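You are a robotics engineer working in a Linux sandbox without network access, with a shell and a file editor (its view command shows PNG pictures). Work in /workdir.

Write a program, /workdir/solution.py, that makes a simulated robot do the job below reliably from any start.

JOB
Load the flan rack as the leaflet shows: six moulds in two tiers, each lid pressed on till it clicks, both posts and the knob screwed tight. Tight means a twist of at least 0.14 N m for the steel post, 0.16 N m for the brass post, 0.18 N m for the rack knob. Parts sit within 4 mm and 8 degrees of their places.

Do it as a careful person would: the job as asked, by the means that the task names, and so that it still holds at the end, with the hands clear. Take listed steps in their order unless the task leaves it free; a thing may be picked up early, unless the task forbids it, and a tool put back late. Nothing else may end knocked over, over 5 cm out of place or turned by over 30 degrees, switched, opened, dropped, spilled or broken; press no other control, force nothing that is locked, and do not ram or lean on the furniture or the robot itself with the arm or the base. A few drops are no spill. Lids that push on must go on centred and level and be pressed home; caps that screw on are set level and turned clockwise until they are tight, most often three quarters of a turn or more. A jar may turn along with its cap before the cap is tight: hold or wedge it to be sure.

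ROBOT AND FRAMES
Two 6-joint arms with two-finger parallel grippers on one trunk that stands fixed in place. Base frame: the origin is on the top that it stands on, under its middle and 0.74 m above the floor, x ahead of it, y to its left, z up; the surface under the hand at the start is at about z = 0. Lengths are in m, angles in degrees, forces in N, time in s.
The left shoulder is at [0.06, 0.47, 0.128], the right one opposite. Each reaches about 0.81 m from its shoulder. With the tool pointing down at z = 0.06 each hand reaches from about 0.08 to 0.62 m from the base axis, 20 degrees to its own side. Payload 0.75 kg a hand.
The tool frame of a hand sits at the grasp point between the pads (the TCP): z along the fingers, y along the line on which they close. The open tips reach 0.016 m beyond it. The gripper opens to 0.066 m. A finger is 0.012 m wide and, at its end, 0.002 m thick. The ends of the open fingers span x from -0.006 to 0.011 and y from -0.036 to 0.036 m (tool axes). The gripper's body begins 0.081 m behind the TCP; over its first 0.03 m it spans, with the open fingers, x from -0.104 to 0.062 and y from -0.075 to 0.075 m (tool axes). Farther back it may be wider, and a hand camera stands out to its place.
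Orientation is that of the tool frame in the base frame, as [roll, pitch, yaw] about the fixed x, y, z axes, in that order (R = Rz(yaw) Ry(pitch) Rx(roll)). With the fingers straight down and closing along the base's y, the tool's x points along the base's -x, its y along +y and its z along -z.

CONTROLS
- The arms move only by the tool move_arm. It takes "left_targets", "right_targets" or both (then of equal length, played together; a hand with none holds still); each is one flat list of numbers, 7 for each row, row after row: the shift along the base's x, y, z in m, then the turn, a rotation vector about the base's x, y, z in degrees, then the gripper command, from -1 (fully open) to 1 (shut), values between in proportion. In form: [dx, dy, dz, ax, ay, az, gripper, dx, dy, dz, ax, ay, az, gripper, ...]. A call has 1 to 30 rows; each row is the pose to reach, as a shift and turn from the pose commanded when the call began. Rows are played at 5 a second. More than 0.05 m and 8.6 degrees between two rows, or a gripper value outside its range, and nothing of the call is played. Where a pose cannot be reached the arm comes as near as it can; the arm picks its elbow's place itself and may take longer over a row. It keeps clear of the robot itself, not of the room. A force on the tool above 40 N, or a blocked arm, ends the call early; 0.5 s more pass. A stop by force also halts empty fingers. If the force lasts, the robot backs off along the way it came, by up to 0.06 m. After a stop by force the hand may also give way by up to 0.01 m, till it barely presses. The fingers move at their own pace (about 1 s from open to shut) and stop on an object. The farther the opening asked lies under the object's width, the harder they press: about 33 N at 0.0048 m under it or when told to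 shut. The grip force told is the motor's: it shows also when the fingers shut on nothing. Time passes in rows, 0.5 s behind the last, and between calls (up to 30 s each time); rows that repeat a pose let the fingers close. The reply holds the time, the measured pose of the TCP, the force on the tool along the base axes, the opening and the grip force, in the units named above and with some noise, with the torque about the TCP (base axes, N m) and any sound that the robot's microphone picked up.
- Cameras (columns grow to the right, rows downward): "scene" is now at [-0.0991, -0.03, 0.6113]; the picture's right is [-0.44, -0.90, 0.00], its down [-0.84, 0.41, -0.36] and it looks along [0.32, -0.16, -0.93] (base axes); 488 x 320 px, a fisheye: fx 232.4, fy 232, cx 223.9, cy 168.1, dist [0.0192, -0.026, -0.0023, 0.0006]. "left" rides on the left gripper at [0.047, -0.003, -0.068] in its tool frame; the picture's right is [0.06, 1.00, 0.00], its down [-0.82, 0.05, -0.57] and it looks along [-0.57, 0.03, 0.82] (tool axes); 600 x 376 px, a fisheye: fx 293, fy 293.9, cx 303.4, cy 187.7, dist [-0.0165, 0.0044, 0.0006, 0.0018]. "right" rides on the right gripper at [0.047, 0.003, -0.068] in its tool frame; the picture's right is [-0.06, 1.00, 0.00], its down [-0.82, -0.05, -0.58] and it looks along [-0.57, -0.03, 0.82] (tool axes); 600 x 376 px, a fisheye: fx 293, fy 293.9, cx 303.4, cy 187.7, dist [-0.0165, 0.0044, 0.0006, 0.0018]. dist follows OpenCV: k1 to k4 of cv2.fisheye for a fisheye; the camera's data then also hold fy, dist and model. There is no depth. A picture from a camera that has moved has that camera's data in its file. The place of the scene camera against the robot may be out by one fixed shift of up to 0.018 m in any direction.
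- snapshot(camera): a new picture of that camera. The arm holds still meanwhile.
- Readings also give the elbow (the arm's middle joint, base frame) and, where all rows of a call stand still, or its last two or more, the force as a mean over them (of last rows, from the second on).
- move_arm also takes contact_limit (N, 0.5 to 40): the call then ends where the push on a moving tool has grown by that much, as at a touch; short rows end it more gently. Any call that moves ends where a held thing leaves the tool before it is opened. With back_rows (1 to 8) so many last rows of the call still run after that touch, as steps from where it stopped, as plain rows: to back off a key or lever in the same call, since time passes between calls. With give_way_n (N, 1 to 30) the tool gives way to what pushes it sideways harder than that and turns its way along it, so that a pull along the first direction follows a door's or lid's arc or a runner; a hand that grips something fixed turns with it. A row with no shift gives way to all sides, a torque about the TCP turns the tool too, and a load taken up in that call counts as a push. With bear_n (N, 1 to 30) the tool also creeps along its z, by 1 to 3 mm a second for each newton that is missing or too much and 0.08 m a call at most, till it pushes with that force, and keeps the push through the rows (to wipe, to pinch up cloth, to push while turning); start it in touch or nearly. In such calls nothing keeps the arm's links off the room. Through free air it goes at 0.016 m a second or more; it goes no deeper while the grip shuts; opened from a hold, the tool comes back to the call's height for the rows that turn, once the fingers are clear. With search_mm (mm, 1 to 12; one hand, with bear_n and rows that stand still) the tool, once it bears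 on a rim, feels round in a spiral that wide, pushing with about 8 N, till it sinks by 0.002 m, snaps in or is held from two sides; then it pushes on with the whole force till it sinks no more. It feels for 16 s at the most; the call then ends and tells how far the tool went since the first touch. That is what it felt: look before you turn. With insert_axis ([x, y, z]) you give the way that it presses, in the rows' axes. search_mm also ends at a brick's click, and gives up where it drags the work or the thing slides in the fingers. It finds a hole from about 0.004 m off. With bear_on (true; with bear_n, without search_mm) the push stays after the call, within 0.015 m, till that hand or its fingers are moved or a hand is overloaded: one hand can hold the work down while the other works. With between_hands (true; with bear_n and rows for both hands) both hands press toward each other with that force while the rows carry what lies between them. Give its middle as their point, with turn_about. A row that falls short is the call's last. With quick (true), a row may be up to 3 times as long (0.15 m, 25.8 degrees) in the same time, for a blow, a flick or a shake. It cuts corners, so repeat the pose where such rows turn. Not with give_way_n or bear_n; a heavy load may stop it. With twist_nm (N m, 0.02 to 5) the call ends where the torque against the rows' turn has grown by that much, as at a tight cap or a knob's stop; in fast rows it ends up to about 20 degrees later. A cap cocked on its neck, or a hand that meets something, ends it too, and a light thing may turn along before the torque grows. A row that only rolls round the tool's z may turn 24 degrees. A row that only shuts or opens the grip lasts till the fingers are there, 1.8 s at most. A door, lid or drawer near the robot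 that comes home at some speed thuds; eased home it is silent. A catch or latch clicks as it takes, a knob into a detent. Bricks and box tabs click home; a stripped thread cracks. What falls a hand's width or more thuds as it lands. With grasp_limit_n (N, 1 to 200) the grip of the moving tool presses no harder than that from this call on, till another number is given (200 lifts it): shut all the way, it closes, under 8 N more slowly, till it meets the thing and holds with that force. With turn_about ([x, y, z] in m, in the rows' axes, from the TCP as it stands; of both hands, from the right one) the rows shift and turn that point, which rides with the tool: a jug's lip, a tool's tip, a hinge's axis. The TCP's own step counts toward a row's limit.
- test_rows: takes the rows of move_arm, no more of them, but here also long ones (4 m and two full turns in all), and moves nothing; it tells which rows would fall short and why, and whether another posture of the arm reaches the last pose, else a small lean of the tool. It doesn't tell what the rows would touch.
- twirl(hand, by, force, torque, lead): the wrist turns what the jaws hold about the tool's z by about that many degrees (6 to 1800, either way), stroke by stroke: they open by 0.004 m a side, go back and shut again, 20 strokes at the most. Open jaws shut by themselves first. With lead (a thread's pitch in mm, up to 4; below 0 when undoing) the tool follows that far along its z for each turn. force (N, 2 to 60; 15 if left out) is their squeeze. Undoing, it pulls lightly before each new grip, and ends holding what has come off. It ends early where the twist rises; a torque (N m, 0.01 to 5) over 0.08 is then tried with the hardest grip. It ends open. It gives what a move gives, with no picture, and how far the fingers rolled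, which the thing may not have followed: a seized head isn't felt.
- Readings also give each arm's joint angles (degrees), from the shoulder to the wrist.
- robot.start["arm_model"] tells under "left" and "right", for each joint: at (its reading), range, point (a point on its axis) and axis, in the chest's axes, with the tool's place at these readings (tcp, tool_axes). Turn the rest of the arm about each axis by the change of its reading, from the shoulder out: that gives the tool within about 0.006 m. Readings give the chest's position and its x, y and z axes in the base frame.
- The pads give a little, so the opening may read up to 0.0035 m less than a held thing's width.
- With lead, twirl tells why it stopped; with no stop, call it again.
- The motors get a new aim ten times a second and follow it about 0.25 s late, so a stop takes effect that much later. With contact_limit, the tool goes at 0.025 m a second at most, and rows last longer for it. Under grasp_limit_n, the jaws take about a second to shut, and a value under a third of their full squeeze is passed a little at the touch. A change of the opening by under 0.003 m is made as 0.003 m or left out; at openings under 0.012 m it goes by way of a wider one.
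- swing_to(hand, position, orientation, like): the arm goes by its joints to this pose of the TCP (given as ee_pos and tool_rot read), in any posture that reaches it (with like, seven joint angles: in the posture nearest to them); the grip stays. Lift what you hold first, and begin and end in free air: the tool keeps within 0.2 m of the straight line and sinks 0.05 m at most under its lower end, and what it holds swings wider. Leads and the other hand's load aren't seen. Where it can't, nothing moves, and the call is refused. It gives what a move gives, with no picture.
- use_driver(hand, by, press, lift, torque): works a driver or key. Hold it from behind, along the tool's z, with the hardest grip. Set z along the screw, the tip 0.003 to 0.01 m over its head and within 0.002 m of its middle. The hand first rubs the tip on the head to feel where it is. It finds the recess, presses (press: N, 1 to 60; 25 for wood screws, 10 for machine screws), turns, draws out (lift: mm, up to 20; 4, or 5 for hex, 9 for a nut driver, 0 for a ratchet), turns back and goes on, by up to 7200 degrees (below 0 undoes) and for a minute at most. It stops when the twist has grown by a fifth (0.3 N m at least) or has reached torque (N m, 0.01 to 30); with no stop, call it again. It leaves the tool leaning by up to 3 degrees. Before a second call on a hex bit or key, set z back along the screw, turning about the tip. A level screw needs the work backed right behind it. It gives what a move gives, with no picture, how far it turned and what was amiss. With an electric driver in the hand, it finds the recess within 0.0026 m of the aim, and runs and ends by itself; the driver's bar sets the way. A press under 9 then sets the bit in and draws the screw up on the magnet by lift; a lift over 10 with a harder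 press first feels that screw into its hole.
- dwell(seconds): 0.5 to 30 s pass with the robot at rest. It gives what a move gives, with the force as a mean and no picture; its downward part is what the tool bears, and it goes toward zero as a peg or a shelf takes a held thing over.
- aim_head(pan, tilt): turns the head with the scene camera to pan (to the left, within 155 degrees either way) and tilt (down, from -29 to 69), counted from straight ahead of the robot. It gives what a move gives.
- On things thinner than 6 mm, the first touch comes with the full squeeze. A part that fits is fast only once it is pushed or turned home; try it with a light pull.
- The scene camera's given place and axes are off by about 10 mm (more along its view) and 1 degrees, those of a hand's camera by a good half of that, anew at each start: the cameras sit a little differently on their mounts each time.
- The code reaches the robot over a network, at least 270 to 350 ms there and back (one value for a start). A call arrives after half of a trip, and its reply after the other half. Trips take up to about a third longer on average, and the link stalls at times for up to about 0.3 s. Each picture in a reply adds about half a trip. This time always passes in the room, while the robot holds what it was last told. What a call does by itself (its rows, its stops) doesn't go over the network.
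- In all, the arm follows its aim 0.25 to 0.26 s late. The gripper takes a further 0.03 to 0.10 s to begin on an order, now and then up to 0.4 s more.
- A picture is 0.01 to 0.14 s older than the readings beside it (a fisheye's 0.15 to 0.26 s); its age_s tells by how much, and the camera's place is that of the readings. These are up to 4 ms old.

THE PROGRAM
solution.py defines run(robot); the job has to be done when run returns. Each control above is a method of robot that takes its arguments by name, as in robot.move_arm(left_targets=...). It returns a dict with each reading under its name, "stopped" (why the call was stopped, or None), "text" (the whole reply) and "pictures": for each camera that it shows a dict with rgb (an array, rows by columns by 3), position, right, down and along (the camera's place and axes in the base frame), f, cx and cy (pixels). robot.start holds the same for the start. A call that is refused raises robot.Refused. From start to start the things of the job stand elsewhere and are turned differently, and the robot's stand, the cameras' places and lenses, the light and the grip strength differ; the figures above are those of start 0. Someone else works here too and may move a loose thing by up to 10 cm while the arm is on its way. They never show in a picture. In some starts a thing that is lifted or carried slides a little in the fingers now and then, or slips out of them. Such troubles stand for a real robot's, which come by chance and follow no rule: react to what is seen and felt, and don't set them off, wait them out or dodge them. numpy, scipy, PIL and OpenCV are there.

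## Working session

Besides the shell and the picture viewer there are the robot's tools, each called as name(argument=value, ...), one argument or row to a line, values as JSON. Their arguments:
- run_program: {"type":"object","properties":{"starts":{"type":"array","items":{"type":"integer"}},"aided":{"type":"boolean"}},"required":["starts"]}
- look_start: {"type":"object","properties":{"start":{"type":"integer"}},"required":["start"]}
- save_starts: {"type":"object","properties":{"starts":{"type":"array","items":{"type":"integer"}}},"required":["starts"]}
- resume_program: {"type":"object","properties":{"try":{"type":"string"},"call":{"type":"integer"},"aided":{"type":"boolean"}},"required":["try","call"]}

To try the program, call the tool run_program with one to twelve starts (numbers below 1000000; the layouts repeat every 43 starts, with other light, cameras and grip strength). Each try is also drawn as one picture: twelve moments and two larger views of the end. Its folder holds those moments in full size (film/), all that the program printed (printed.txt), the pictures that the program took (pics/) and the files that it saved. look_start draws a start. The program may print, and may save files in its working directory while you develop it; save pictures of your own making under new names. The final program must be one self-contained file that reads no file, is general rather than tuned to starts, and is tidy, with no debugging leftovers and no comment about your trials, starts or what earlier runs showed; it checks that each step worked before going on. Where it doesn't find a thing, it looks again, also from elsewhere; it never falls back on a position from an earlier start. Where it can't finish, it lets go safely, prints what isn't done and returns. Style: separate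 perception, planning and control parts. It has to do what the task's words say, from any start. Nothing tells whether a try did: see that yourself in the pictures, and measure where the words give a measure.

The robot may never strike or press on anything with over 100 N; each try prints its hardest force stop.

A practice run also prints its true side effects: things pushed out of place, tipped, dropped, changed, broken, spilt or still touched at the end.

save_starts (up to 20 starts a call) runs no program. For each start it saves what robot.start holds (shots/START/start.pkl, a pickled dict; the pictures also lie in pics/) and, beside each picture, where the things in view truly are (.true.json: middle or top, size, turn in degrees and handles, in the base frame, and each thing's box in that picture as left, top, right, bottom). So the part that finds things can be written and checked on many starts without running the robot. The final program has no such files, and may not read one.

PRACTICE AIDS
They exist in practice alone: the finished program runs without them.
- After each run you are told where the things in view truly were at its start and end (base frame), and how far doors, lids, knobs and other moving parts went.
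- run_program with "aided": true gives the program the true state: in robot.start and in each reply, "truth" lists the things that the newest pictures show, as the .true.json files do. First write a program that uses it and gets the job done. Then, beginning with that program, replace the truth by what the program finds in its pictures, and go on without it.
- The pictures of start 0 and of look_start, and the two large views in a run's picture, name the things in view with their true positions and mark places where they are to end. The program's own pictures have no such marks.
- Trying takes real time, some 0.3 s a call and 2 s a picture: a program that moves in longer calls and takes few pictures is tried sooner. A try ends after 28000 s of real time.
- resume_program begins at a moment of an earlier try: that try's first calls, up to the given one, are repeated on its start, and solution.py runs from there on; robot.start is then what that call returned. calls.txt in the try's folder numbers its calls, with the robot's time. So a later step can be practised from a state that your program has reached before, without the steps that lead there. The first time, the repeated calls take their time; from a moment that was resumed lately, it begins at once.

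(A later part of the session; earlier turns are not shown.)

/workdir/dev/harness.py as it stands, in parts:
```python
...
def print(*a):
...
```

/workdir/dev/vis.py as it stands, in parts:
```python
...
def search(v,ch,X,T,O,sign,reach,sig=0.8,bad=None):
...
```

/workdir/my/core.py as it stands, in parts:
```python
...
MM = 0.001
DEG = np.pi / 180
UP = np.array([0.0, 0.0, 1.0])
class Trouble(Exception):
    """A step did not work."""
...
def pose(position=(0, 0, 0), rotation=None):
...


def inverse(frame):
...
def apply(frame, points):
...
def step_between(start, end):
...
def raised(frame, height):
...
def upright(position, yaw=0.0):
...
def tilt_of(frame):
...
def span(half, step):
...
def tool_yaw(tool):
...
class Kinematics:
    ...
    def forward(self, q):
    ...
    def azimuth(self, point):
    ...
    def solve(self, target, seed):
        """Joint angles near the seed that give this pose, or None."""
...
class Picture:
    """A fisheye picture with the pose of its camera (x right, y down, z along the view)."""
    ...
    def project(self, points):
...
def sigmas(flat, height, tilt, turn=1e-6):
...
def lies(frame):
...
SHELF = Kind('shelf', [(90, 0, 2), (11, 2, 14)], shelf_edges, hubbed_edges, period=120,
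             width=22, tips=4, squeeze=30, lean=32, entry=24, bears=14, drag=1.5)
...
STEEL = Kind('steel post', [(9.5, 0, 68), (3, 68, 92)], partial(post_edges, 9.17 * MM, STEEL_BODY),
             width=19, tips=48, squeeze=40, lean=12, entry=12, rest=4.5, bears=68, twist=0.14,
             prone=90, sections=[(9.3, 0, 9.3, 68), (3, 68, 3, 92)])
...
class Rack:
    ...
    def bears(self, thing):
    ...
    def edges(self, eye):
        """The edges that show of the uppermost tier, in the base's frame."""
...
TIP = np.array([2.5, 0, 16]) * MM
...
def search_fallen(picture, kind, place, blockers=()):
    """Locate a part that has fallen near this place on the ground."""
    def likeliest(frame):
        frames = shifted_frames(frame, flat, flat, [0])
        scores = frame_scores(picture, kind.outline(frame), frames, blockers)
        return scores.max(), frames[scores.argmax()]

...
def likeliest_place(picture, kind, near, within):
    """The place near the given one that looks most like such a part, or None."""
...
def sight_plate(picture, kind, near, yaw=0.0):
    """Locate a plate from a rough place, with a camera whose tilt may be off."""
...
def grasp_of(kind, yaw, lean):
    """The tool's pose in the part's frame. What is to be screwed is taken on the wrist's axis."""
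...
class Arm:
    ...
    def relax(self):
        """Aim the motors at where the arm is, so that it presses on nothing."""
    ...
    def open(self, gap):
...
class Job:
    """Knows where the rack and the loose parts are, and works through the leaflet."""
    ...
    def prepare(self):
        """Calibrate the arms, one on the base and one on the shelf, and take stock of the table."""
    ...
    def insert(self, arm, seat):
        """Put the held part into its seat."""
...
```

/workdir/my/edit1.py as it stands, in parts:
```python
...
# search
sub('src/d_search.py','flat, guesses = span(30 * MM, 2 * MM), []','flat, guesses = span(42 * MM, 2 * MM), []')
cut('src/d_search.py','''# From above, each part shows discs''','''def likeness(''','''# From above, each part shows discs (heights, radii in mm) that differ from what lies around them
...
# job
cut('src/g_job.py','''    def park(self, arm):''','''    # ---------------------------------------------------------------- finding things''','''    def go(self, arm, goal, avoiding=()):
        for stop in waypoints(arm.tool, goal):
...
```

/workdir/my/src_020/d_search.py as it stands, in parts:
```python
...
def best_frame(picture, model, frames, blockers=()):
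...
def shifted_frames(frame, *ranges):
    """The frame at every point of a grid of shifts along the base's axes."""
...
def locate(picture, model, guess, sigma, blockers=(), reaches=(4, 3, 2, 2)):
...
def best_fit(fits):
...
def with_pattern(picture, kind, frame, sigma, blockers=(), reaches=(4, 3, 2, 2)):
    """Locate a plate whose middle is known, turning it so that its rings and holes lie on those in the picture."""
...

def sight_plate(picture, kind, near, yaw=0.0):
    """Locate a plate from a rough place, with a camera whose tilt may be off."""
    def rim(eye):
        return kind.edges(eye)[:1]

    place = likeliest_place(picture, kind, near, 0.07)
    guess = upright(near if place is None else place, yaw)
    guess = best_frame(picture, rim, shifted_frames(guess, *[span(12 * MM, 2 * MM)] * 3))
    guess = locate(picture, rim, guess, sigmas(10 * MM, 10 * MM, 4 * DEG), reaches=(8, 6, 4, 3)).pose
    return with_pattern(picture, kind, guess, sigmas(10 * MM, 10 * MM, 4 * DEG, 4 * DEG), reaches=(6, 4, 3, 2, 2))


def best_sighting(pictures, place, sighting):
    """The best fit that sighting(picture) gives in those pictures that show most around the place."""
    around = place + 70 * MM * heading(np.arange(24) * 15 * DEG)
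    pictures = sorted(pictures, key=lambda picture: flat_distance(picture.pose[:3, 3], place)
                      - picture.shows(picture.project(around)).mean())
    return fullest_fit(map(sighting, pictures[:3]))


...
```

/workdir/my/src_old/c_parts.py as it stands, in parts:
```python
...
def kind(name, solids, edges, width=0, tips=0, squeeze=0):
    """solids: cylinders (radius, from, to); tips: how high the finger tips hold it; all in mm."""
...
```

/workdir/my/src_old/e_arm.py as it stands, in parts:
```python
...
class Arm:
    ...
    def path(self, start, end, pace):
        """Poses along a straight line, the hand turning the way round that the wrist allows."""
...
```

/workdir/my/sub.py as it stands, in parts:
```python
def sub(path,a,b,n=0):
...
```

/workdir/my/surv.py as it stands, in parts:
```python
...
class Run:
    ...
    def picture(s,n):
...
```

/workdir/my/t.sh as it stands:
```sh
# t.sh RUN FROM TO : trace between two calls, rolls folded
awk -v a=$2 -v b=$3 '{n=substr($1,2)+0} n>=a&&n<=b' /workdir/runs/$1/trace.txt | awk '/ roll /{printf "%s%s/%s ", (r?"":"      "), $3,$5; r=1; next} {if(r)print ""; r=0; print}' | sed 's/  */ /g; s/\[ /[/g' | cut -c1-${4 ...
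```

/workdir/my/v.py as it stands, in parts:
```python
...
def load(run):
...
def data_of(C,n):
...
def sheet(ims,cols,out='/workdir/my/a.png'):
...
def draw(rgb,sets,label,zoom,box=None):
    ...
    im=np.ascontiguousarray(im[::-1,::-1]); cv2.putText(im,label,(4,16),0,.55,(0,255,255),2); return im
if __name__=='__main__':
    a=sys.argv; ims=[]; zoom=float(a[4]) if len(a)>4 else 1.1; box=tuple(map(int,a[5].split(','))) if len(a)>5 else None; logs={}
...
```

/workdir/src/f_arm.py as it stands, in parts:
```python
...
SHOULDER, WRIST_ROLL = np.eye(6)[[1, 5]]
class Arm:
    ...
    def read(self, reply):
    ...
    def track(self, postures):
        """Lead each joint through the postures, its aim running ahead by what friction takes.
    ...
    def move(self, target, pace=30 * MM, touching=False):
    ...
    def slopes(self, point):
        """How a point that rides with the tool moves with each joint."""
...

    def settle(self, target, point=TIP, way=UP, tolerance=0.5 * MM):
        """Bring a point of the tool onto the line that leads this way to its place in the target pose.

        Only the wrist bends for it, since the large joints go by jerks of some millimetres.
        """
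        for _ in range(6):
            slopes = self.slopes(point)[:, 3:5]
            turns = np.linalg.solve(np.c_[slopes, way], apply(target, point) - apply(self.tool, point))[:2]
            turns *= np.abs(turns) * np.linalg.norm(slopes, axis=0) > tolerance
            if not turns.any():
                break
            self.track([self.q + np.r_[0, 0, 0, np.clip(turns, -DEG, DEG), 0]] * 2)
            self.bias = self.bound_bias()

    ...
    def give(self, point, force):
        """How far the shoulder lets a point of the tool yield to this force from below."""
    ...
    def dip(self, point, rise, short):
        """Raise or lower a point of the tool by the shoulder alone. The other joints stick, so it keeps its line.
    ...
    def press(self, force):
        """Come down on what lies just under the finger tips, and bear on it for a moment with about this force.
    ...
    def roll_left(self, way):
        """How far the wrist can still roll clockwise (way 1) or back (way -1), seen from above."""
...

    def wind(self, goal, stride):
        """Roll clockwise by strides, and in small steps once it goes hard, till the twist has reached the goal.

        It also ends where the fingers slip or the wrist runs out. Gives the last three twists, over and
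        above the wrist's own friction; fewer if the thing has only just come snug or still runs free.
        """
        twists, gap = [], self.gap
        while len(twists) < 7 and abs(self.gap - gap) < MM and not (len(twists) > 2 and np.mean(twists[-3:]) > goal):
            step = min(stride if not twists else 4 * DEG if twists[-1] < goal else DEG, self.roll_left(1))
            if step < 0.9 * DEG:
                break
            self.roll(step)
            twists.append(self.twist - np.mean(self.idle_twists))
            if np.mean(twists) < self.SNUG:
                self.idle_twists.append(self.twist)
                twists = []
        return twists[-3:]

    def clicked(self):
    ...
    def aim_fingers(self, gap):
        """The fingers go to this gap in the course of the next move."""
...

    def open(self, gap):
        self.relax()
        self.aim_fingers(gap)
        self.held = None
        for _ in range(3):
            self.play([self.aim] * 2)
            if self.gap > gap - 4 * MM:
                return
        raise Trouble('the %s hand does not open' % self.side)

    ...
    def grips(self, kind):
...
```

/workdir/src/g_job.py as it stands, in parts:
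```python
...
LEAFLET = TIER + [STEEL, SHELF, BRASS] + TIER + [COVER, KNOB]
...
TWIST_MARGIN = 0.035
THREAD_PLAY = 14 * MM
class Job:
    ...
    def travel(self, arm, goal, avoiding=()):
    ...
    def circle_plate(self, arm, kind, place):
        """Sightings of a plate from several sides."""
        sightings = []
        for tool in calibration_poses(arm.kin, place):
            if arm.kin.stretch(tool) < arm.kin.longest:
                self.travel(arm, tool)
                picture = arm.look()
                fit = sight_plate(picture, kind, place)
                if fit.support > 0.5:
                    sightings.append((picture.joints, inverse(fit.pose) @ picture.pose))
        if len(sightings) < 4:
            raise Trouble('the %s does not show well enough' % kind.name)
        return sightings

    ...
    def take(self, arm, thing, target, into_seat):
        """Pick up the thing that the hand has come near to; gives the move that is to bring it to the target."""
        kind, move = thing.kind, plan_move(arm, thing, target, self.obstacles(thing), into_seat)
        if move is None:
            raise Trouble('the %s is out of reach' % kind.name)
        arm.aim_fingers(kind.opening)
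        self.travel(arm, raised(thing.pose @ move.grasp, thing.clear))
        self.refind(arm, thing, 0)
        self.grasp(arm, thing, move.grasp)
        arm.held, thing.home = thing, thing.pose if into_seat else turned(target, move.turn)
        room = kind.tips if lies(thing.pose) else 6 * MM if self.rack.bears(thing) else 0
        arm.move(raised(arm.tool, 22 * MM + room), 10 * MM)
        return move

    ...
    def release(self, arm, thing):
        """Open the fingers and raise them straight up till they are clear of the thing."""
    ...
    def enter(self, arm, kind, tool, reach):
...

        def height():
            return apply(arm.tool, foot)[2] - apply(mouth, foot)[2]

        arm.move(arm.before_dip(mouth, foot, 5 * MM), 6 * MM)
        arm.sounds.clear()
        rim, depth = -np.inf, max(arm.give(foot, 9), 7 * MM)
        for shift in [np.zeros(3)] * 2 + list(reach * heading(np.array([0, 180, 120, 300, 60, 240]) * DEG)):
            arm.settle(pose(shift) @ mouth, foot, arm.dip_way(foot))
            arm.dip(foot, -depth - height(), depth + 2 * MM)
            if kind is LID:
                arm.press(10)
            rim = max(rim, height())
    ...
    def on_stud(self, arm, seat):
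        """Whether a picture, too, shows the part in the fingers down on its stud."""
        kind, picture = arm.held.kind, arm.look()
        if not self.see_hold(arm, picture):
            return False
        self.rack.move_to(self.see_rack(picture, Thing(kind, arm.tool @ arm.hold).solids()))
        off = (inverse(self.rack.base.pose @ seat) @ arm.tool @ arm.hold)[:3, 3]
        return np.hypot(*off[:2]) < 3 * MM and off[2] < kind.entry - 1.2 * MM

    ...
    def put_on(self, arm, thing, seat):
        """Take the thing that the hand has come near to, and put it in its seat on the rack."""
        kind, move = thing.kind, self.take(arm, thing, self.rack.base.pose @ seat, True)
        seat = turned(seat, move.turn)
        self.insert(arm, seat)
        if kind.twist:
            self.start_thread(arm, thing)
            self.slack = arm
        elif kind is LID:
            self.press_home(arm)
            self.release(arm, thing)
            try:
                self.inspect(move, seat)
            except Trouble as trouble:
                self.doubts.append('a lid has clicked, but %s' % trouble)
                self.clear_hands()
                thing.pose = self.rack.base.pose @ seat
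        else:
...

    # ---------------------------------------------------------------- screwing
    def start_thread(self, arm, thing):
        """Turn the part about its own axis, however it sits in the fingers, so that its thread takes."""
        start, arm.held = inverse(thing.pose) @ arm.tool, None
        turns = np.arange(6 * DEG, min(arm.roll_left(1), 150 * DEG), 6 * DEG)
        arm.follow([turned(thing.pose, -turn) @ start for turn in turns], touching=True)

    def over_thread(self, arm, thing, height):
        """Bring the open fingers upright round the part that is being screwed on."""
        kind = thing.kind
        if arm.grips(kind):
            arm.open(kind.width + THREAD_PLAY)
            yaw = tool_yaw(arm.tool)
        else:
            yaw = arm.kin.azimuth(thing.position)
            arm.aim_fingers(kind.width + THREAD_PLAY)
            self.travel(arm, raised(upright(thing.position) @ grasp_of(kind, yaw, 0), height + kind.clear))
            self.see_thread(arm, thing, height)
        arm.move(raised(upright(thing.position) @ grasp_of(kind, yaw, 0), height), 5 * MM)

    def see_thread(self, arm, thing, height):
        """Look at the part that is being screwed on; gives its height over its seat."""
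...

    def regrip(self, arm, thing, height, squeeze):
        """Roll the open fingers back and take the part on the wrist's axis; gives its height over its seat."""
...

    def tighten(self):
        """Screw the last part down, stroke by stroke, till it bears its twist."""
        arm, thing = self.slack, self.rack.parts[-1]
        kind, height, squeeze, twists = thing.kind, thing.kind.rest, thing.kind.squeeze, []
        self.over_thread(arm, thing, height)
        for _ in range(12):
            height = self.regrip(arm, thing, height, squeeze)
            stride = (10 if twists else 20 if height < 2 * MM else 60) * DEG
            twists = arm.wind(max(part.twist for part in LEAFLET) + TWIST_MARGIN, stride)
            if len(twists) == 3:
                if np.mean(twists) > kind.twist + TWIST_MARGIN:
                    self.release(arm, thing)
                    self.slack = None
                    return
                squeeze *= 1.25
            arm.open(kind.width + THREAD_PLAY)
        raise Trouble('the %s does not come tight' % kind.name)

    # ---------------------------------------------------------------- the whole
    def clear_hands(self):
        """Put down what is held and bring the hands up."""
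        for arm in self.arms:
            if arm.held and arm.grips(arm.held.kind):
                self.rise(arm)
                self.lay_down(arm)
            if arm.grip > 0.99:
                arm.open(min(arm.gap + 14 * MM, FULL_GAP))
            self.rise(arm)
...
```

```bash
cd /workdir && sh my/t.sh 021_start13 455 575 170 | grep -v "sight_rack\|stock"; python my/raw.py 021_start13 474 478; echo; sh my/t.sh 021_start4 738 757 170;  sh my/t.sh 021_start4 0 130 170 | cut -c1-200
```

```text
#455 settle n 0 [0.4 1.3] z 13.43 tilt [0.2 -0.1] elbow 119
#462 settle n 6 [-0.1 -0.3] z -0.05 tilt [0.1 -0.5] elbow 121
#464 shut gap 21.60 N 30.20
#465 took left shelf at [405.8 282.4 6.5] lean 16 yaw -49 cost 54 true [404. 281.] z 24.0 tilt 0 yaw -90.0
#467 sight_held shelf shot 467 sup 0.69 190 d [-1. 0.9 -0.5] [0.3 -0.4 -0.3]
#474 settle n 6 [-0.3 -0.1] z 3.32 tilt [-1.2 -0.5] elbow 46
#476 dip -15.50 [0.1 0.7] z -4.28 n 2 bias -0.84
#478 press 3 moved [0.1 -0.2 3. ] lean 16 lid-mould [0. 0.] z 37 tilt 0/0
#478 !! Trouble: the shelf does not go into its seat.
#481 sight_held shelf shot 481 sup 0.71 196 d [0. 0. -0.] [-0. 0. 0.1]
#483 release: foot [407.3 282.8 6.2] tilt 0.4 q [26. 10. 120.1 9.1 34.7 -31.7] true [407. 282.] z 6.0 tilt 0 yaw -90.0
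#486 laid down []
#528 === t 989 cpu 60 put on a shelf 10
#528 choose left shelf at [414. 282. 6.] lean 16 yaw 31 cost 58 spot None seat [305.9 -80. 82.5]
#531 preview seat shift [0. 0. 0.]
#533 sight shelf shot 533 sup 0.80 336 d [-4.4 -8.8 -0.3] [-0.1 0. 0. ]
#535 sight shelf shot 535 sup 0.78 242 d [0.2 0.3 0.5] [-0.2 0. -0.1]
#536 settle n 0 [0.7 0.5] z 12.42 tilt [0. -0.2] elbow 113
#542 settle n 5 [-0.4 0.2] z 0.15 tilt [0.2 0.3] elbow 113
#544 shut gap 20.80 N 30.30
#545 took left shelf at [407.7 281.4 6.2] lean 16 yaw 31 cost 58 true [408. 281.] z 25.0 tilt 0 yaw -83.0
#547 sight_held shelf shot 547 sup 0.66 163 d [-0.2 1. -0.7] [0.4 -0.3 7.3]
#554 settle n 6 [-2.1 1.3] z 4.76 tilt [-0.4 -0.2] elbow 43
#555 dip -16.98 [-0.3 -0.7] z -2.14 n 1 bias -0.69
#557 dip 7.14 [-1.2 0.3] z 10.67 n 2 bias -1.09
#563 settle n 6 [0.4 -0.4] z 10.24 tilt [-1.4 -0.8] elbow 43
#565 dip -22.46 [-0.2 0.3] z -4.65 n 2 bias -0.69
#567 press 3 moved [0.5 0.6 -0.1] lean 17 lid-mould [0. 0.] z 37 tilt 0/0
#567 lowered [0.9 -0.2 0.7] [] 
#567 release: foot [305. -81.7 81.3] tilt 0.7 q [64.2 44.2 47.1 6.8 73.9 -33.6] true [304. -81.] z 81.0 tilt 1 yaw 151.0 r 1.4 ang 15.0 dyaw 1.0 base [303. -80.] -90.0
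#572 sight shelf shot 572 sup 0.84 342 d [1.4 -0.6 0.9] [0. 0.1 -0.1]
#572 placed true [304. -81.] z 82.0 tilt 0 yaw 151.0 r 1.4 ang 15.0 dyaw 1.0 base [303. -80.] -90.0
#572 === t 1092 cpu 66 put on a brass post 9
#572 choose right brass post at [314. -308. 6.] lean 0 yaw 30 cost 0 spot None seat [303.9 -81.3 94.6]
#575 preview seat shift [-0. -0. 0.]
474 2 rows [-0.5  1.5 -0.6] [ 0.4  0.2  0.1] pos [300.4 -83.2 131.5] rot [ 179.    18.5  130.7] F [ 3.2 -9.8 -2.4] T [-0.15, 0.02, 0.0] gap 21.6 
475 7 rows [  0.4  -1.1 -15.7] [ 1.3  0.5 -0. ] pos [301.  -83.3 130.1] rot [ 178.9   18.6  130.7] F [-0.7  3.1 -1. ] T [0.08, 0.04, -0.04] gap 21.6 
476 7 rows [ 0.  -0.1 -4.3] [ 0.4  0.1 -0. ] pos [300.7 -82.5 123.9] rot [ 178.6   17.8  130.6] F [-6.8 16.2 -5.8] T [-0.12, -0.11, 0.02] gap 21.6 
477 12 rows [  0.3   0.  -16.7] [ 0.1  0.1  0.6] pos [300.9 -83.7 107.5] rot [ 178.7   17.7  131.1] F [ 0.5 -5.1 -0.3] T [0.12, -0.03, 0.02] gap 21.6 
478 14 rows [-0.1 -1.1 14.1] [-1.3 -0.5 -0.4] pos [300.8 -83.9 110.5] rot [ 178.8   17.6  130.9] F [-0.5  1.  -4. ] T [0.14, 0.07, -0.04] gap 21.6 

#740 sight_rack rack shot 740 sup 0.68 255 d [0.4 -0.2 -0.3] [-0.3 0. 0.1]
#740 sight mould shot 740 sup 0.79 57 d [-0.5 -0.7 0.7] [-0.1 -0.2 0. ]
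#740 placed true [341. -175.] z 85.0 tilt 0 yaw 145.0 r 56.3 ang -1.3 dyaw -157.1 base [322. -122.] -99.0
#740 === t 1372 cpu 58 put on a mould 6
#740 choose left mould at [464. 44. 6.] lean 8 yaw -30 cost 24 spot [148. 52.] seat [273.9 -112.8 84. ]
#743 sight mould shot 743 sup 0.68 49 d [-0.2 -2.1 0.1] [-0.1 0.2 -0. ]
#745 sight mould shot 745 sup 0.67 48 d [-0.3 0.2 0.2] [-0. 0.2 -0. ]
#747 settle n 1 [-1.1 0.6] z 21.74 tilt [0.1 0.1] elbow 40
#755 settle n 6 [0.4 0.2] z -5.74 tilt [0.2 0.4] elbow 42
#755 !! Trouble: the fingers do not get round the mould.
#2 === t 2 cpu 0 put on a mould 17
#65 !! Trouble: the shelf does not show well enough.
#65 === t 149 cpu 7 put on a mould 17
#127 stock cover [418. -474. 6.]; shelf [414. 236. 6.]; mould [236. 224. 6.]; mould [464. 44. 6.]; mould [304. 50. 6.]; mould [226. 104. 6.]; mould [544. 172. 0.]; mould 
#127 === t 295 cpu 28 put on a mould 17
#127 choose right mould at [304. 50. 6.] lean 4 yaw 60 cost 12 spot None seat [364.2 -76.4 13.9]
#130 sight_rack rack shot 130 sup 0.91 90 d [-0.7 0.3 -0.4] [0.1 -0.1 0. ]
#130 preview seat shift [-0. -0. 0.]
 File "solution.py", line 2142, in work
 self.step()
 ~~~~~~~~~^^
 File "solution.py", line 2242, in outer
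 r = inner(self, *a, **kw)
 File "solution.py", line 2126, in step
 self.tighten()
 ~~~~~~~~~~~~^^
 File "solution.py", line 2085, in tighten
 self.over_thread(arm, thing, height)
 ~~~~~~~~~~~~~~~~^^^^^^^^^^^^^^^^^^^^
 File "solution.py", line 2057, in over_thread
 self.see_thread(arm, thing, height)
 ~~~~~~~~~~~~~~~^^^^^^^^^^^^^^^^^^^^
 File "solution.py", line 2064, in see_thread
 raise Trouble('the %s does not show on its stud' % thing.kind.name)
<run_path>.Trouble: the knob does not show on its stud

During handling of the above exception, another exception occurred:

Traceback (most recent call last):
 File "solution.py", line 2331, in run
 try: _job(REC)
 ~~~~^^^^^
 File "solution.py", line 2158, in run
 job.work()
 ~~~~~~~~^^
 File "solution.py", line 2242, in outer
 r = inner(self, *a, **kw)
 File "solution.py", line 2145, in work
 print('Trouble: %s.' % trouble)
 ~~~~~^^^^^^^^^^^^^^^^^^^^^^^^^^
 File "solution.py", line 2192, in print
 if len(_TROUBLES) > _MOST[0]: raise RuntimeError('enough')
 ^^^^^^^^^^^^^^^^^^^^^^^^^^^^
RuntimeError: enough
```

```bash
cd /workdir && python my/raw.py 021_start14 543 548; python my/raw.py 021_start14 606 608; python my/raw.py 021_start14 665 667; python my/raw.py 021_start14 727 729; python - <<'E'
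import sys; sys.path.insert(0,'my')
from v import load
import numpy as np
np.set_printoptions(precision=1,suppress=True,linewidth=200)
L,C=load('021_start14')
print(np.reshape(C[546]['kw']['right_targets'],(-1,7))[:9]*[1e3,1e3,1e3,1,1,1,1])
for n in (544,545,546,547,606,607,608,665,666,667,727,728,729):
    print(n,[(t['name'],t['centre'],t['foot_top_z'],t['tilt']) for t in C[n]['r'].get('truth',[]) if 'shelf' in t['name'] or 'base' in t['name']])
E
python my/v.py 021_start 14:538,14:594,14:596,14:658,14:717,14:730 3 0.7
```

```text
543 1 rows [-0.4 -0.4  0.2] [-0.1  0.1 -0. ] pos [180.6 -35.   20.1] rot [ 179.8    1.8 -116.9] F [ 1.3  2.8 -0.9] T [-0.09, -0.06, -0.02] gap 40.0 
544 3 rows [ 0.  0.  0.] [ 0.  0.  0.] pos [180.6 -35.1  20.1] rot [ 179.8    1.8 -116.9] F [ 1.  -0.2  0.6] T [0.05, -0.09, -0.01] gap 20.8 
545 6 rows [  1.    3.5  29.9] [ 1.2 -0.3 -0. ] pos [180.3 -34.6  38.3] rot [ 179.8    1.3 -117. ] F [ 0.5  1.7 -8.6] T [0.12, -0.09, -0.03] gap 20.8 
546 13 rows [192.8 -32.2  89.1] [-1.9 -0.7  1.3] pos [295.2 -50.  157.7] rot [-179.6    2.4 -116.5] F [ 0.5  0.6  0.6] T [-0.04, 0.08, -0.02] gap 0.0 
547 1 rows [ 0.  0.  0.] [ 0  0  0] pos [295.  -50.7 157.8] rot [-179.6    2.2 -116.5] F [-1.9 -4.  -2.2] T [0.06, -0.03, 0.01] gap 0.0 
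548 2 rows [ 0.  0.  0.] [ 0.  0.  0.] pos [295.4 -50.  158. ] rot [-179.6    2.4 -116.5] F [ 0.5  1.1 -0.4] T [-0.13, 0.0, -0.02] gap 14.1 
606 3 rows [ 0.  0.  0.] [ 0.  0.  0.] pos [237.7 -42.4  34.5] rot [-174.3    6.6 -115.1] F [-0.1  0.3 -0.6] T [-0.08, 0.1, 0.05] gap 20.8 
607 6 rows [  1.2   3.   31.2] [ 1.1 -0.5  0.3] pos [239.6 -39.8  57.9] rot [-174.1    7.  -115.2] F [ 2.4  3.6  1.1] T [-0.05, 0.05, 0.03] gap 0.0 
608 1 rows [ 0.  0.  0.] [ 0  0  0] pos [239.5 -39.7  57.9] rot [-174.1    7.  -115.2] F [ 0.1  0.7 -0.4] T [-0.06, 0.08, 0.01] gap 0.0 
665 3 rows [ 0.  0.  0.] [ 0.  0.  0.] pos [237.  -45.8  33.8] rot [-174.6    6.3 -111.4] F [ 1.   0.1 -0.4] T [0.02, 0.08, 0.04] gap 20.8 
666 6 rows [  0.9   2.4  30.1] [ 1.  -0.4  0.4] pos [237.6 -45.1  55.7] rot [-174.5    6.3 -111. ] F [ 1.4  2.8  0.5] T [-0.08, 0.09, 0.03] gap 0.0 
667 1 rows [ 0.  0.  0.] [ 0  0  0] pos [237.5 -45.9  55.7] rot [-174.4    6.  -111.1] F [-0.8 -2.9 -1.3] T [0.09, 0.03, 0.03] gap 0.0 
727 3 rows [ 0.  0.  0.] [ 0.  0.  0.] pos [237.5 -49.4  33.3] rot [-175.3    6.7 -119.7] F [-2.  -3.1 -1.3] T [0.09, -0.02, 0.02] gap 20.2 
728 6 rows [  0.7   1.1  29.8] [ 0.6 -0.3  0.3] pos [237.2 -50.5  52.4] rot [-175.2    6.1 -120. ] F [ 0.5  2.6 -8. ] T [0.09, -0.08, -0.06] gap 20.2 
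729 14 rows [136.3 -15.5  75.5] [-3.1  6.6 -5.2] pos [373.5 -57.3 141. ] rot [-179.6    1.9 -125. ] F [ 0.1  1.3  0.3] T [-0.03, 0.04, -0.08] gap 20.2 
[[ -0.3  -1.1  23.6   0.    0.   -0.3   1. ]
 [ 25.9  -6.2  52.   -0.   -0.4   0.3   1. ]
 [ 50.  -10.4  72.3  -0.1  -0.7   0.4   1. ]
 [ 74.  -14.3  89.9  -1.3  -0.4   0.6   1. ]
 [ 98.2 -18.  103.   -1.4  -0.6   0.7   1. ]
 [122.3 -21.4 107.6  -1.4  -0.8   0.9   1. ]
 [146.6 -24.5 102.5  -1.4  -1.    1.    1. ]
 [170.8 -27.9 103.   -1.5  -1.2   1.2   1. ]
 [184.4 -29.2 103.4  -1.3  -1.    1.3   1. ]]
544 [('flan rack base', [0.374, -0.064, 0.013], [0.0, 0.026], 0), ('rack shelf', [0.182, -0.043, 0.007], [0.0, 0.014], 0)]
545 [('flan rack base', [0.374, -0.064, 0.013], [0.0, 0.026], 0), ('rack shelf', [0.182, -0.042, 0.025], [0.018, 0.033], 0)]
546 [('flan rack base', [0.374, -0.064, 0.013], [0.0, 0.026], 0), ('rack shelf', [0.239, -0.05, 0.018], [-0.003, 0.038], 7)]
547 [('flan rack base', [0.374, -0.064, 0.013], [0.0, 0.026], 0), ('rack shelf', [0.239, -0.05, 0.018], [-0.003, 0.038], 7)]
606 [('flan rack base', [0.374, -0.064, 0.013], [0.0, 0.026], 0), ('rack shelf', [0.241, -0.051, 0.018], [-0.003, 0.038], 7)]
607 [('flan rack base', [0.374, -0.064, 0.013], [0.0, 0.026], 0), ('rack shelf', [0.241, -0.053, 0.018], [-0.003, 0.038], 7)]
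608 [('flan rack base', [0.374, -0.064, 0.013], [0.0, 0.026], 0), ('rack shelf', [0.241, -0.053, 0.018], [-0.003, 0.038], 7)]
665 [('flan rack base', [0.374, -0.064, 0.013], [0.0, 0.026], 0), ('rack shelf', [0.241, -0.053, 0.018], [-0.003, 0.038], 7)]
666 [('flan rack base', [0.374, -0.064, 0.013], [0.0, 0.026], 0), ('rack shelf', [0.241, -0.055, 0.018], [-0.003, 0.038], 7)]
667 [('flan rack base', [0.374, -0.064, 0.013], [0.0, 0.026], 0), ('rack shelf', [0.241, -0.055, 0.018], [-0.003, 0.038], 7)]
727 [('flan rack base', [0.374, -0.064, 0.013], [0.0, 0.026], 0), ('rack shelf', [0.242, -0.055, 0.018], [-0.003, 0.038], 7)]
728 [('flan rack base', [0.374, -0.064, 0.013], [0.0, 0.026], 0), ('rack shelf', [0.241, -0.057, 0.037], [0.016, 0.057], 7)]
729 [('flan rack base', [0.374, -0.064, 0.013], [0.0, 0.026], 0), ('rack shelf', [0.374, -0.063, 0.126], [0.118, 0.134], 0)]
```

View /workdir/my/a.png

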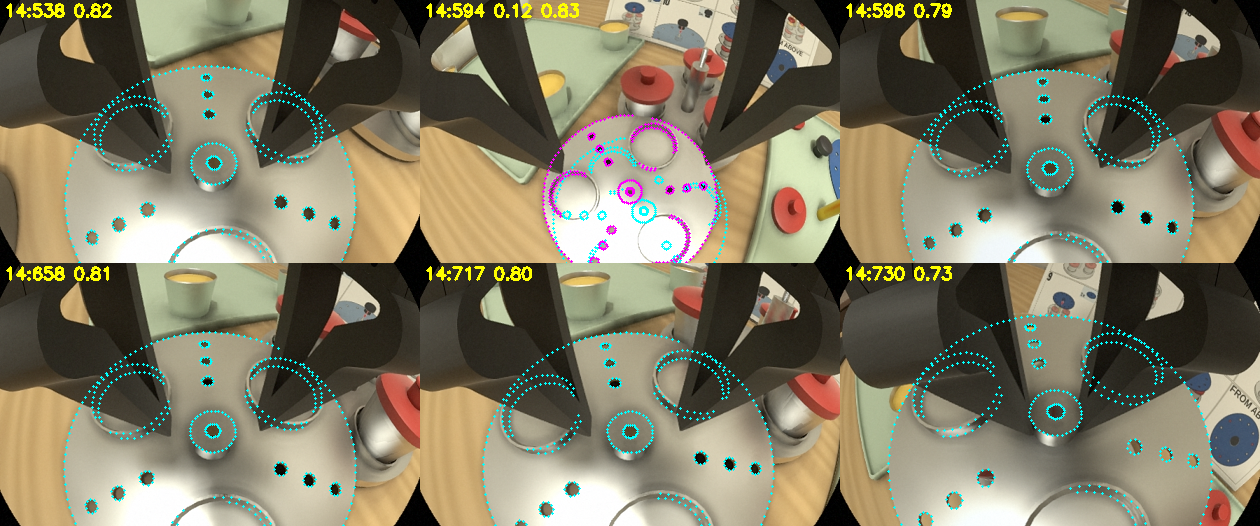

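```bash
cd /workdir && grep -h "on stud" runs/017_*/trace.txt runs/02*/trace.txt | sed 's/.*on stud \(\w*\) \[\(.*\)\].*/\1 \2/' | awk '{printf "%s:%s ", substr($1,1,1), $4}'; echo; cat > my/calib.py <<'E'
import sys; sys.path.insert(0,'/workdir/my')
from v import load
for run in sys.argv[1:]:
    L,C=load(run); print(run,[n for n in C if C[n]['name']=='snapshot' and n<70])
E
python my/calib.py 021_start4;  python my/v.py 021_start4 56,58,60,62,65 3 0.7
```

```text
T:5.1] T:4.3 T:6. T:3.9] T:3.2 T:6. T:4.3] T:7.7 T:6.1 T:5.3] T:2.9 T:4. T:4.7 T:6.1 T:4.5] T:3. T:4.4] T:4.6] T:3.1 T:6.3 T:4.3] T:3.4 T:8.5 T:4.1] T:2.7 T:6.2 T:6.9] T:5.9 T:6.1 T:4. T:4.4 T:6.7 T:6.5] T:5.7 T:6.1 T:3.5] T:4. T:6.2 
021_start4 [5, 7, 9, 11, 13, 15, 18, 21, 23, 26, 28, 30, 32, 34, 36, 39, 42, 44, 46, 48, 50, 52, 54, 57, 59, 61, 63, 65, 67, 69]Traceback (most recent call last):
  File "/workdir/my/v.py", line 37, in <module>
    ims.append(draw(data_of(C,n)['rgb'],[l['pixels'] for l in F],item+' '+' '.join('%.2f'%l['fit'][1] for l in F),zoom,box))
                    ~~~~~~~^^^^^
  File "/workdir/my/v.py", line 16, in data_of
    p=list(C[n]['r']['pictures'].values())[0]
      ~~~~~~~~~~~~~~~~~~~~~~~~~~~~~~~~~~~~^^^
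IndexError: list index out of range
```

```bash
cd /workdir && cat > my/cp.py <<'E'
import sys; sys.path.insert(0,'/workdir/my')
from v import *
from core import *
L,C=load('021_start4'); ims=[]
for n in (57,59,61,63,65,119,121,123,125,127):
    if C[n]['name']!='snapshot': print(n,'no'); continue
    p=Picture(data_of(C,n)); f=sight_plate(p,SHELF,np.array([.41,.235,0.]))
    P=np.vstack([apply(f.pose,e.points) for e in SHELF.edges(apply(inverse(f.pose),p.pose[:3,3]))])
    ims.append(draw(p.rgb,[p.project(P)],'%d %.2f'%(n,f.support),.5))
sheet(ims,5)
E
python my/cp.py
```

```text
(no output)
```

View /workdir/my/a.png

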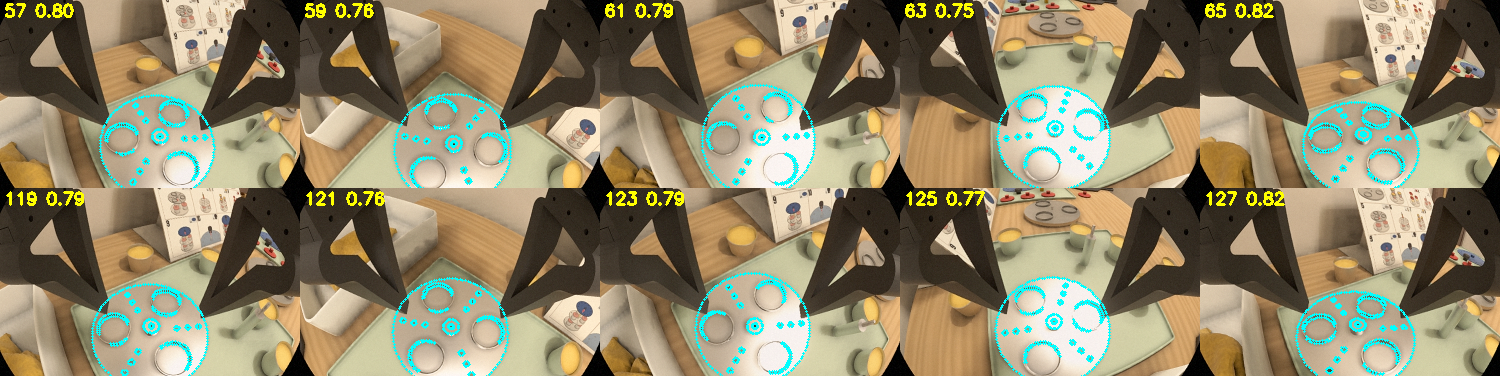

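```bash
cd /workdir && cat > my/replay.py <<'E'
import sys; sys.path.insert(0,'/workdir/my')
from v import *
import core
from core import *
np.set_printoptions(precision=1,suppress=True,linewidth=200,sign=' ')
class Replay:
    Refused=type('Refused',(Exception,),{})
    def __init__(s,run):
        s.L,s.C=load(run); s.start=s.L[0]['r']; s.n=0
    def __getattr__(s,name):
        def call(**kw):
            s.n+=1; c=s.C[s.n]; assert c['name']==name,(s.n,name)
            r=c['r']
            return dict(r,pictures={kw['camera']:data_of(s.C,s.n)}) if name=='snapshot' else r
        return call
if __name__=='__main__':
    R=Replay(sys.argv[1]); job=Job(R); ims=[]
    for a in job.arms: a.relax()
    inner=core.sight_plate
    def sp(p,kind,near,yaw=0.):
        f=inner(p,kind,near,yaw); pl=likeliest_place(p,kind,near,.07); print(R.n,kind.name,'near',near/MM,'likeliest',None if pl is None else pl/MM,'fit',f.pose[:3,3]/MM,'tilt %.1f sup %.2f'%(tilt_of(f.pose)/DEG,f.support))
        if kind is SHELF:
            P=np.vstack([apply(f.pose,e.points) for e in SHELF.edges(apply(inverse(f.pose),p.pose[:3,3]))]); ims.append(draw(p.rgb,[p.project(P)],'%d %.2f'%(R.n,f.support),.7))
        return f
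    core.sight_plate=sp
    try: job.prepare()
    except Trouble as t: print(t)
    sheet(ims[:6],3)
E
python my/replay.py 021_start4
```

```text
44 ringed plate near [ 410.  252.    6.] likeliest [ 406.  256.    6.] fit [ 419.   246.4    0. ] tilt 2.4 sup 0.83
44 ringed plate near [ 436.  236.    6.] likeliest [ 436.  236.    6.] fit [ 423.2  248.6   30.9] tilt 11.0 sup 0.31
44 ringed plate near [ 410.  236.    6.] likeliest [ 408.  236.    6.] fit [ 408.1  235.1   10.1] tilt 1.9 sup 0.69
44 ringed plate near [ 422.  240.    6.] likeliest [ 420.  240.    6.] fit [ 416.3  243.8    9.6] tilt 2.1 sup 0.78
44 ringed plate near [ 426.  248.    6.] likeliest [ 424.  244.    6.] fit [ 413.3  245.4   15.6] tilt 2.4 sup 0.74
44 ringed plate near [ 332. -142.    6.] likeliest [ 322. -144.    6.] fit [ 321.1 -134.5    0.9] tilt 2.8 sup 0.87
44 ringed plate near [ 354. -146.    6.] likeliest [ 354. -146.    6.] fit [ 322.7 -138.3   13.9] tilt 2.9 sup 0.93
44 ringed plate near [ 328. -148.    6.] likeliest [ 326. -148.    6.] fit [ 325.4 -144.7   15.1] tilt 2.7 sup 0.90
44 ringed plate near [ 330. -146.    6.] likeliest [ 330. -146.    6.] fit [ 325.1 -143.2    6.1] tilt 2.8 sup 0.86
44 ringed plate near [ 330. -150.    6.] likeliest [ 328. -150.    6.] fit [ 328.8 -148.3   12. ] tilt 2.9 sup 0.88
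46 base near [ 322.7 -138.3    0. ] likeliest [ 322.7 -142.3    0. ] fit [ 324.2 -135.9   -2.3] tilt 2.6 sup 0.85
48 base near [ 322.7 -138.3    0. ] likeliest [ 322.7 -132.3    0. ] fit [ 324.4 -134.7    0.1] tilt 2.7 sup 0.88
50 base near [ 322.7 -138.3    0. ] likeliest [ 320.7 -136.3    0. ] fit [ 325.2 -136.5    2.2] tilt 3.0 sup 0.84
52 base near [ 322.7 -138.3    0. ] likeliest [ 320.7 -136.3    0. ] fit [ 324.3 -136.6    1.2] tilt 2.8 sup 0.82
54 base near [ 322.7 -138.3    0. ] likeliest [ 316.7 -146.3    0. ] fit [ 323.5 -133.6   -5.2] tilt 2.5 sup 0.88
57 shelf near [ 419.   246.4    0. ] likeliest [ 389.   250.4    0. ] fit [ 411.2  235.1    6.1] tilt 1.7 sup 0.82
59 shelf near [ 419.   246.4    0. ] likeliest [ 391.   224.4    0. ] fit [ 409.6  235.4    3.8] tilt 2.2 sup 0.41
61 shelf near [ 419.   246.4    0. ] likeliest [ 421.   234.4    0. ] fit [ 411.8  236.6    5.3] tilt 2.7 sup 0.80
63 shelf near [ 419.   246.4    0. ] likeliest [ 413.   236.4    0. ] fit [ 411.9  234.6    4.9] tilt 1.9 sup 0.78
65 shelf near [ 419.   246.4    0. ] likeliest [ 387.   248.4    0. ] fit [ 407.7  242.4   13. ] tilt 2.5 sup 0.26
the shelf does not show well enough
```

```bash
cd /workdir && cat > my/steel.py <<'E'
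import sys,re,glob; sys.path.insert(0,'/workdir/my')
from v import load
for pre in sys.argv[1:]:
  for d in sorted(glob.glob('/workdir/runs/%s*'%pre)):
    run=d.split('/')[-1]; L,C=load(run); name=None; out=[]; idle=.1
    for l in open(d+'/trace.txt'):
        m=re.search(r'=== .* cpu \d+ (.*)',l)
        if m: name=m[1]
        if not name or 'tighten the steel' not in name: continue
        m=re.match(r'#(\d+) +roll (\d+) twist (\S+)',l)
        if m:
            T={t['name']:t['yaw'] for t in C[int(m[1])]['r'].get('truth',[])}
            if 'steel post' in T: out.append((int(m[2]),T['steel post'],float(m[3])))
        m=re.search(r'idle (\S+)',l)
        if m: idle=float(m[1])
    if out:
        k=next((i for i,o in enumerate(out) if o[2]-idle>.1 and i>len(out)-30 and o[0]<=20),0); e=out[-1][1]
        print(run,' '.join('%d>%d/%.0f'%(a,(y-e+180)%360-180,(t-idle)*100) for a,y,t in out[max(k-1,0):][:22]))
E
python my/steel.py 017_start1 017_start2 017_start3 017_start6 020 021
```

```text
017_start1 20>27/2 20>9/21 3>6/22 20>4/29 1>3/21 4>0/22
017_start2 20>20/5 20>4/19 4>4/13 20>0/17 4>0/11 4>0/19 4>0/24 1>0/20
017_start3 20>23/2 20>5/18 4>3/22 20>1/22 1>0/24 1>0/22
017_start6 20>36/0 20>16/14 3>13/17 20>2/21 4>2/16 4>2/18 4>2/19 4>2/21 4>2/9 4>2/20 4>2/16 4>2/6 20>1/9 4>1/12 4>1/2 20>0/22 1>0/21 4>0/15 4>0/15 4>0/25 1>0/19 4>0/21
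020_start11 3>27/5 20>8/17 4>4/22 1>3/19 4>1/22 1>1/25 1>0/23
020_start12 20>19/6 19>1/22 10>1/16 4>0/18 4>0/27 1>0/24
021_start10 20>20/3 20>4/23 10>1/19 4>1/11 4>1/19 4>1/21 4>0/22 1>0/15 4>0/14 10>0/19 4>0/12 4>0/17 4>0/18 4>0/23 1>0/14 4>0/16
021_start13 20>24/-3 20>6/19 4>4/21 10>2/15 4>2/18 4>2/19 4>2/21 4>2/22 4>2/2 4>2/16 10>0/15 4>0/18 4>0/19 4>0/20 4>0/22 4>0/9 4>0/19 10>0/18 4>0/16 4>0/17 4>0/17 4>0/22
021_start14 20>20/2 20>2/20 4>0/25 1>0/25
021_start4 20>27/-1 20>8/18 3>7/20 10>1/23 1>1/22 4>1/13 4>1/18 4>1/19 4>0/23 1>0/28
021_start8 20>15/4 20>1/22 1>1/23 1>0/20
021_start9 20>24/-7 20>6/14 4>4/18 10>3/14 4>3/15 4>3/18 4>2/19 4>2/20 4>2/11 4>2/10 10>1/13 4>1/9 4>1/16 4>1/23 1>1/20 4>1/11 4>1/11 10>0/21 4>0/16 4>0/22 1>0/15 4>0/28
```

```bash
cd /workdir && cat > /tmp/e.py <<'E'
import sys; sys.path.insert(0,'my')
from sub import sub,cut
A,G,D='src/f_arm.py','src/g_job.py','src/d_search.py'
sub(A,'''    def settle(self, target, point=TIP, way=UP, tolerance=0.5 * MM):
''','''    def wrist_bends(self, point, shift, way):
        """The turns of the wrist's two bending joints that shift a point of the tool so, except along this way."""
        return np.r_[0, 0, 0, np.linalg.solve(np.c_[self.slopes(point)[:, 3:5], way], shift)[:2], 0]

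    def settle(self, target, point=TIP, way=UP, tolerance=0.5 * MM):
''')
sub(A,'''            slopes = self.slopes(point)[:, 3:5]
            turns = np.linalg.solve(np.c_[slopes, way], apply(target, point) - apply(self.tool, point))[:2]
            turns *= np.abs(turns) * np.linalg.norm(slopes, axis=0) > tolerance
            if not turns.any():
                break
            self.track([self.q + np.r_[0, 0, 0, np.clip(turns, -DEG, DEG), 0]] * 2)
''','''            turns = self.wrist_bends(point, apply(target, point) - apply(self.tool, point), way)
            turns *= np.abs(turns) * np.linalg.norm(self.slopes(point), axis=0) > tolerance
            if not turns.any():
                break
            self.track([self.q + np.clip(turns, -DEG, DEG)] * 2)
''')
sub(A,'''    def wind(self, goal, stride):
''','''    def swivel(self, point, angle):
        """Roll clockwise about a point of the tool. The wrist bends to keep it in place; the large joints bear on."""
        place, postures = apply(self.tool, point), [self.q]
        for _ in range(int(angle / (6 * DEG))):
            q = postures[-1] + WRIST_ROLL * self.kin.spin * 6 * DEG
            postures.append(q + self.wrist_bends(point, place - apply(self.kin.forward(q + self.offsets), point), UP))
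        self.lead[:3] = 0
        self.track(postures + postures[-1:])

    def wind(self, goal, stride):
''')
sub(A,'''        It also ends where the fingers slip or the wrist runs out. Gives the last three twists, over and
        above the wrist's own friction; fewer if the thing has only just come snug or still runs free.
''','''        It also ends where the fingers slip or the wrist runs out. Gives the twists since the thing has come
        snug, over and above the wrist's own friction.
''')
sub(A,'''        return twists[-3:]
''','''        return twists
''')
sub(A,'''    def open(self, gap):
        self.relax()
        self.aim_fingers(gap)
''','''    def open(self, gap, bearing_on=False):
        if not bearing_on:
            self.relax()
        self.aim_fingers(gap)
''')
sub(G,'''        def height():
            return step_between(tool, arm.tool)[2]

        if kind.period:
            arm.move(raised(tool, -2 * MM), 2.5 * MM, touching=True)
            arm.press(3)
        elif height() > kind.rest + 0.5 * MM:
            arm.dip(arm.hold[:3, 3], kind.rest - 2 * MM - height(), 5 * MM)
        if not -6 * MM < height() < kind.rest + 3.5 * MM:
''','''        def height():
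            return step_between(tool, arm.tool)[2] - kind.rest

        foot = arm.hold[:3, 3]
        depth = max(arm.give(foot, 4), 4 * MM)
        if kind.period:
            arm.move(raised(tool, -2 * MM), 2.5 * MM, touching=True)
        if height() > 0.5 * MM:
            arm.dip(foot, -depth - height(), depth + 1.5 * MM)
        if not -8 * MM < height() < (6 if kind.period else 3.5) * MM:
''')
sub(G,"off[2] < kind.entry - 1.2 * MM","off[2] < kind.entry - 2.5 * MM")
sub(G,'''            self.start_thread(arm, thing)
            self.slack = arm
''','''            arm.held, self.slack = None, arm
''')
sub(G,'''        room = kind.tips if lies(thing.pose) else 6 * MM if self.rack.bears(thing) else 0
        arm.move(raised(arm.tool, 22 * MM + room), 10 * MM)
''','''        room = kind.tips if lies(thing.pose) else 6 * MM if self.rack.bears(thing) else 0
        arm.move(pose((22 * MM + room) * (UP if lies(thing.pose) else thing.pose[:3, 2])) @ arm.tool, 10 * MM)
''')
s=open(G).read()
a=s.index('    def start_thread'); b=s.index('    def see_thread')
s=s[:a]+'''    def start_thread(self, arm, thing):
        """Turn the part, which is still in the fingers, so that its thread takes, and let go of it."""
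        arm.swivel(arm.hold[:3, 3], min(arm.roll_left(1), 150 * DEG))
        arm.open(thing.kind.width + THREAD_PLAY, bearing_on=True)

    def back_to_thread(self, arm, thing):
        """After a trouble, come over the part that is being screwed on. If it has gone, it is to be put on again."""
        kind = thing.kind
        arm.aim_fingers(kind.width + THREAD_PLAY)
        tool = upright(thing.position) @ grasp_of(kind, arm.kin.azimuth(thing.position), 0)
        self.travel(arm, raised(tool, kind.rest + kind.clear))
        try:
            self.see_thread(arm, thing, kind.rest / 2)
        except Trouble:
            self.rack.parts.remove(thing)
            self.slack = None
            raise

'''+s[b:]
a=s.index('    def tighten'); b=s.index('    # ---------------------------------------------------------------- the whole')
s=s[:a]+'''    def tighten(self):
        """Screw the last part down, stroke by stroke, till it bears its twist.

        The steel post gets one stroke more, lest it give way and turn the shelf when the parts over it are tightened.
        """
        arm, thing = self.slack, self.rack.parts[-1]
        kind, height, squeeze, twists = thing.kind, thing.kind.rest, thing.kind.squeeze, []
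        if arm.grips(kind):
            self.start_thread(arm, thing)
        else:
            self.back_to_thread(arm, thing)
        arm.move(raised(upright(thing.position) @ grasp_of(kind, tool_yaw(arm.tool), 0), height), 5 * MM)
        for _ in range(14):
            height = self.regrip(arm, thing, height, squeeze)
            stride = (10 if twists else 20 if height < 2 * MM else 60) * DEG
            earlier, twists = twists, arm.wind(max(part.twist for part in LEAFLET) + TWIST_MARGIN, stride)
            if len(twists) > 2:
                borne = np.convolve(twists, np.ones(3) / 3, 'valid').max()
                if borne > kind.twist + TWIST_MARGIN and (kind is not STEEL or len(earlier) > 2):
                    self.release(arm, thing)
                    self.slack = None
                    return
                squeeze *= 1.25
            arm.open(kind.width + THREAD_PLAY)
        raise Trouble('the %s does not come tight' % kind.name)

'''+s[b:]
s=s.replace('''                    sightings.append((picture.joints, inverse(fit.pose) @ picture.pose))
''','''                    sightings.append((picture.joints, inverse(fit.pose) @ picture.pose))
                    place = fit.pose[:3, 3] * [1, 1, 0]
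''')
open(G,'w').write(s)
s=open(D).read()
a=s.index('def sight_plate'); b=s.index('def best_sighting')
s=s[:a]+'''def sight_plate(picture, kind, near):
    """Locate a plate from a rough place, with a camera whose tilt may be off."""
    def rim(eye):
        return kind.edges(eye)[:1]

    def found_from(place):
        guess = best_frame(picture, rim, shifted_frames(upright(place), *[span(12 * MM, 2 * MM)] * 3))
        guess = locate(picture, rim, guess, sigmas(10 * MM, 10 * MM, 4 * DEG), reaches=(8, 6, 4, 3)).pose
        return with_pattern(picture, kind, guess, sigmas(10 * MM, 10 * MM, 4 * DEG, 4 * DEG), reaches=(6, 4, 3, 2, 2))

    likeliest = likeliest_place(picture, kind, near, 0.07)
    fit = found_from(near if likeliest is None else likeliest)
    return fit if fit.support > 0.6 else best_fit([fit, found_from(near)])


'''+s[b:]
open(D,'w').write(s)
E
python /tmp/e.py && sh my/build.sh && sed -i 's/def sp(p,kind,near,yaw=0.):/def sp(p,kind,near):/; s/inner(p,kind,near,yaw)/inner(p,kind,near)/' my/replay.py && python my/replay.py 021_start4 2>&1 | tail -8; grep -n "over_thread\|start_thread\|sight_plate" src/*.py dev/harness.py my/dry.py
```

```text
65 base near [ 328.3 -119.2    0.4] likeliest [ 306.3 -125.2    0.4] fit [ 315.2 -127.1   -1.4] tilt 0.2 sup 0.85
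65 base near [ 328.3 -119.2    0.4] likeliest [ 290.3 -131.2    0.4] fit [ 315.4 -127.6   -0.4] tilt 0.6 sup 0.90
65 cover near [ 416. -472.    3.] likeliest [ 416. -470.    3.] fit [ 416.6 -473.3    3.9] tilt 0.3 sup 0.86
65 cover near [ 416. -472.    3.] likeliest [ 414. -470.    3.] fit [ 416.  -472.5    3.4] tilt 0.3 sup 0.88
65 cover near [ 416. -472.    3.] likeliest [ 434. -482.    3.] fit [ 415.9 -473.3    2.5] tilt 0.5 sup 0.94
65 shelf near [ 414.  236.    3.] likeliest [ 414.  230.    3.] fit [ 408.4  234.4    5.8] tilt 0.1 sup 0.78
65 shelf near [ 414.  236.    3.] likeliest [ 416.  230.    3.] fit [ 407.7  233.3    6.5] tilt 0.1 sup 0.67
65 shelf near [ 414.  236.    3.] likeliest [ 408.  234.    3.] fit [ 407.8  234.5    5.7] tilt 0.4 sup 0.73
src/d_search.py:277:def sight_plate(picture, kind, near):
src/d_search.py:307:                fits.append(sight_plate(picture, RINGED, place + TRAY_FLOOR * UP))
src/d_search.py:386:            fit = best_sighting(pictures, thing.position, partial(sight_plate, kind=kind, near=thing.position))
src/g_job.py:66:                fit = sight_plate(picture, kind, place)
src/g_job.py:93:                               base.position, partial(sight_plate, kind=BASE, near=base.position))
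src/g_job.py:448:    def start_thread(self, arm, thing):
src/g_job.py:495:            self.start_thread(arm, thing)
```

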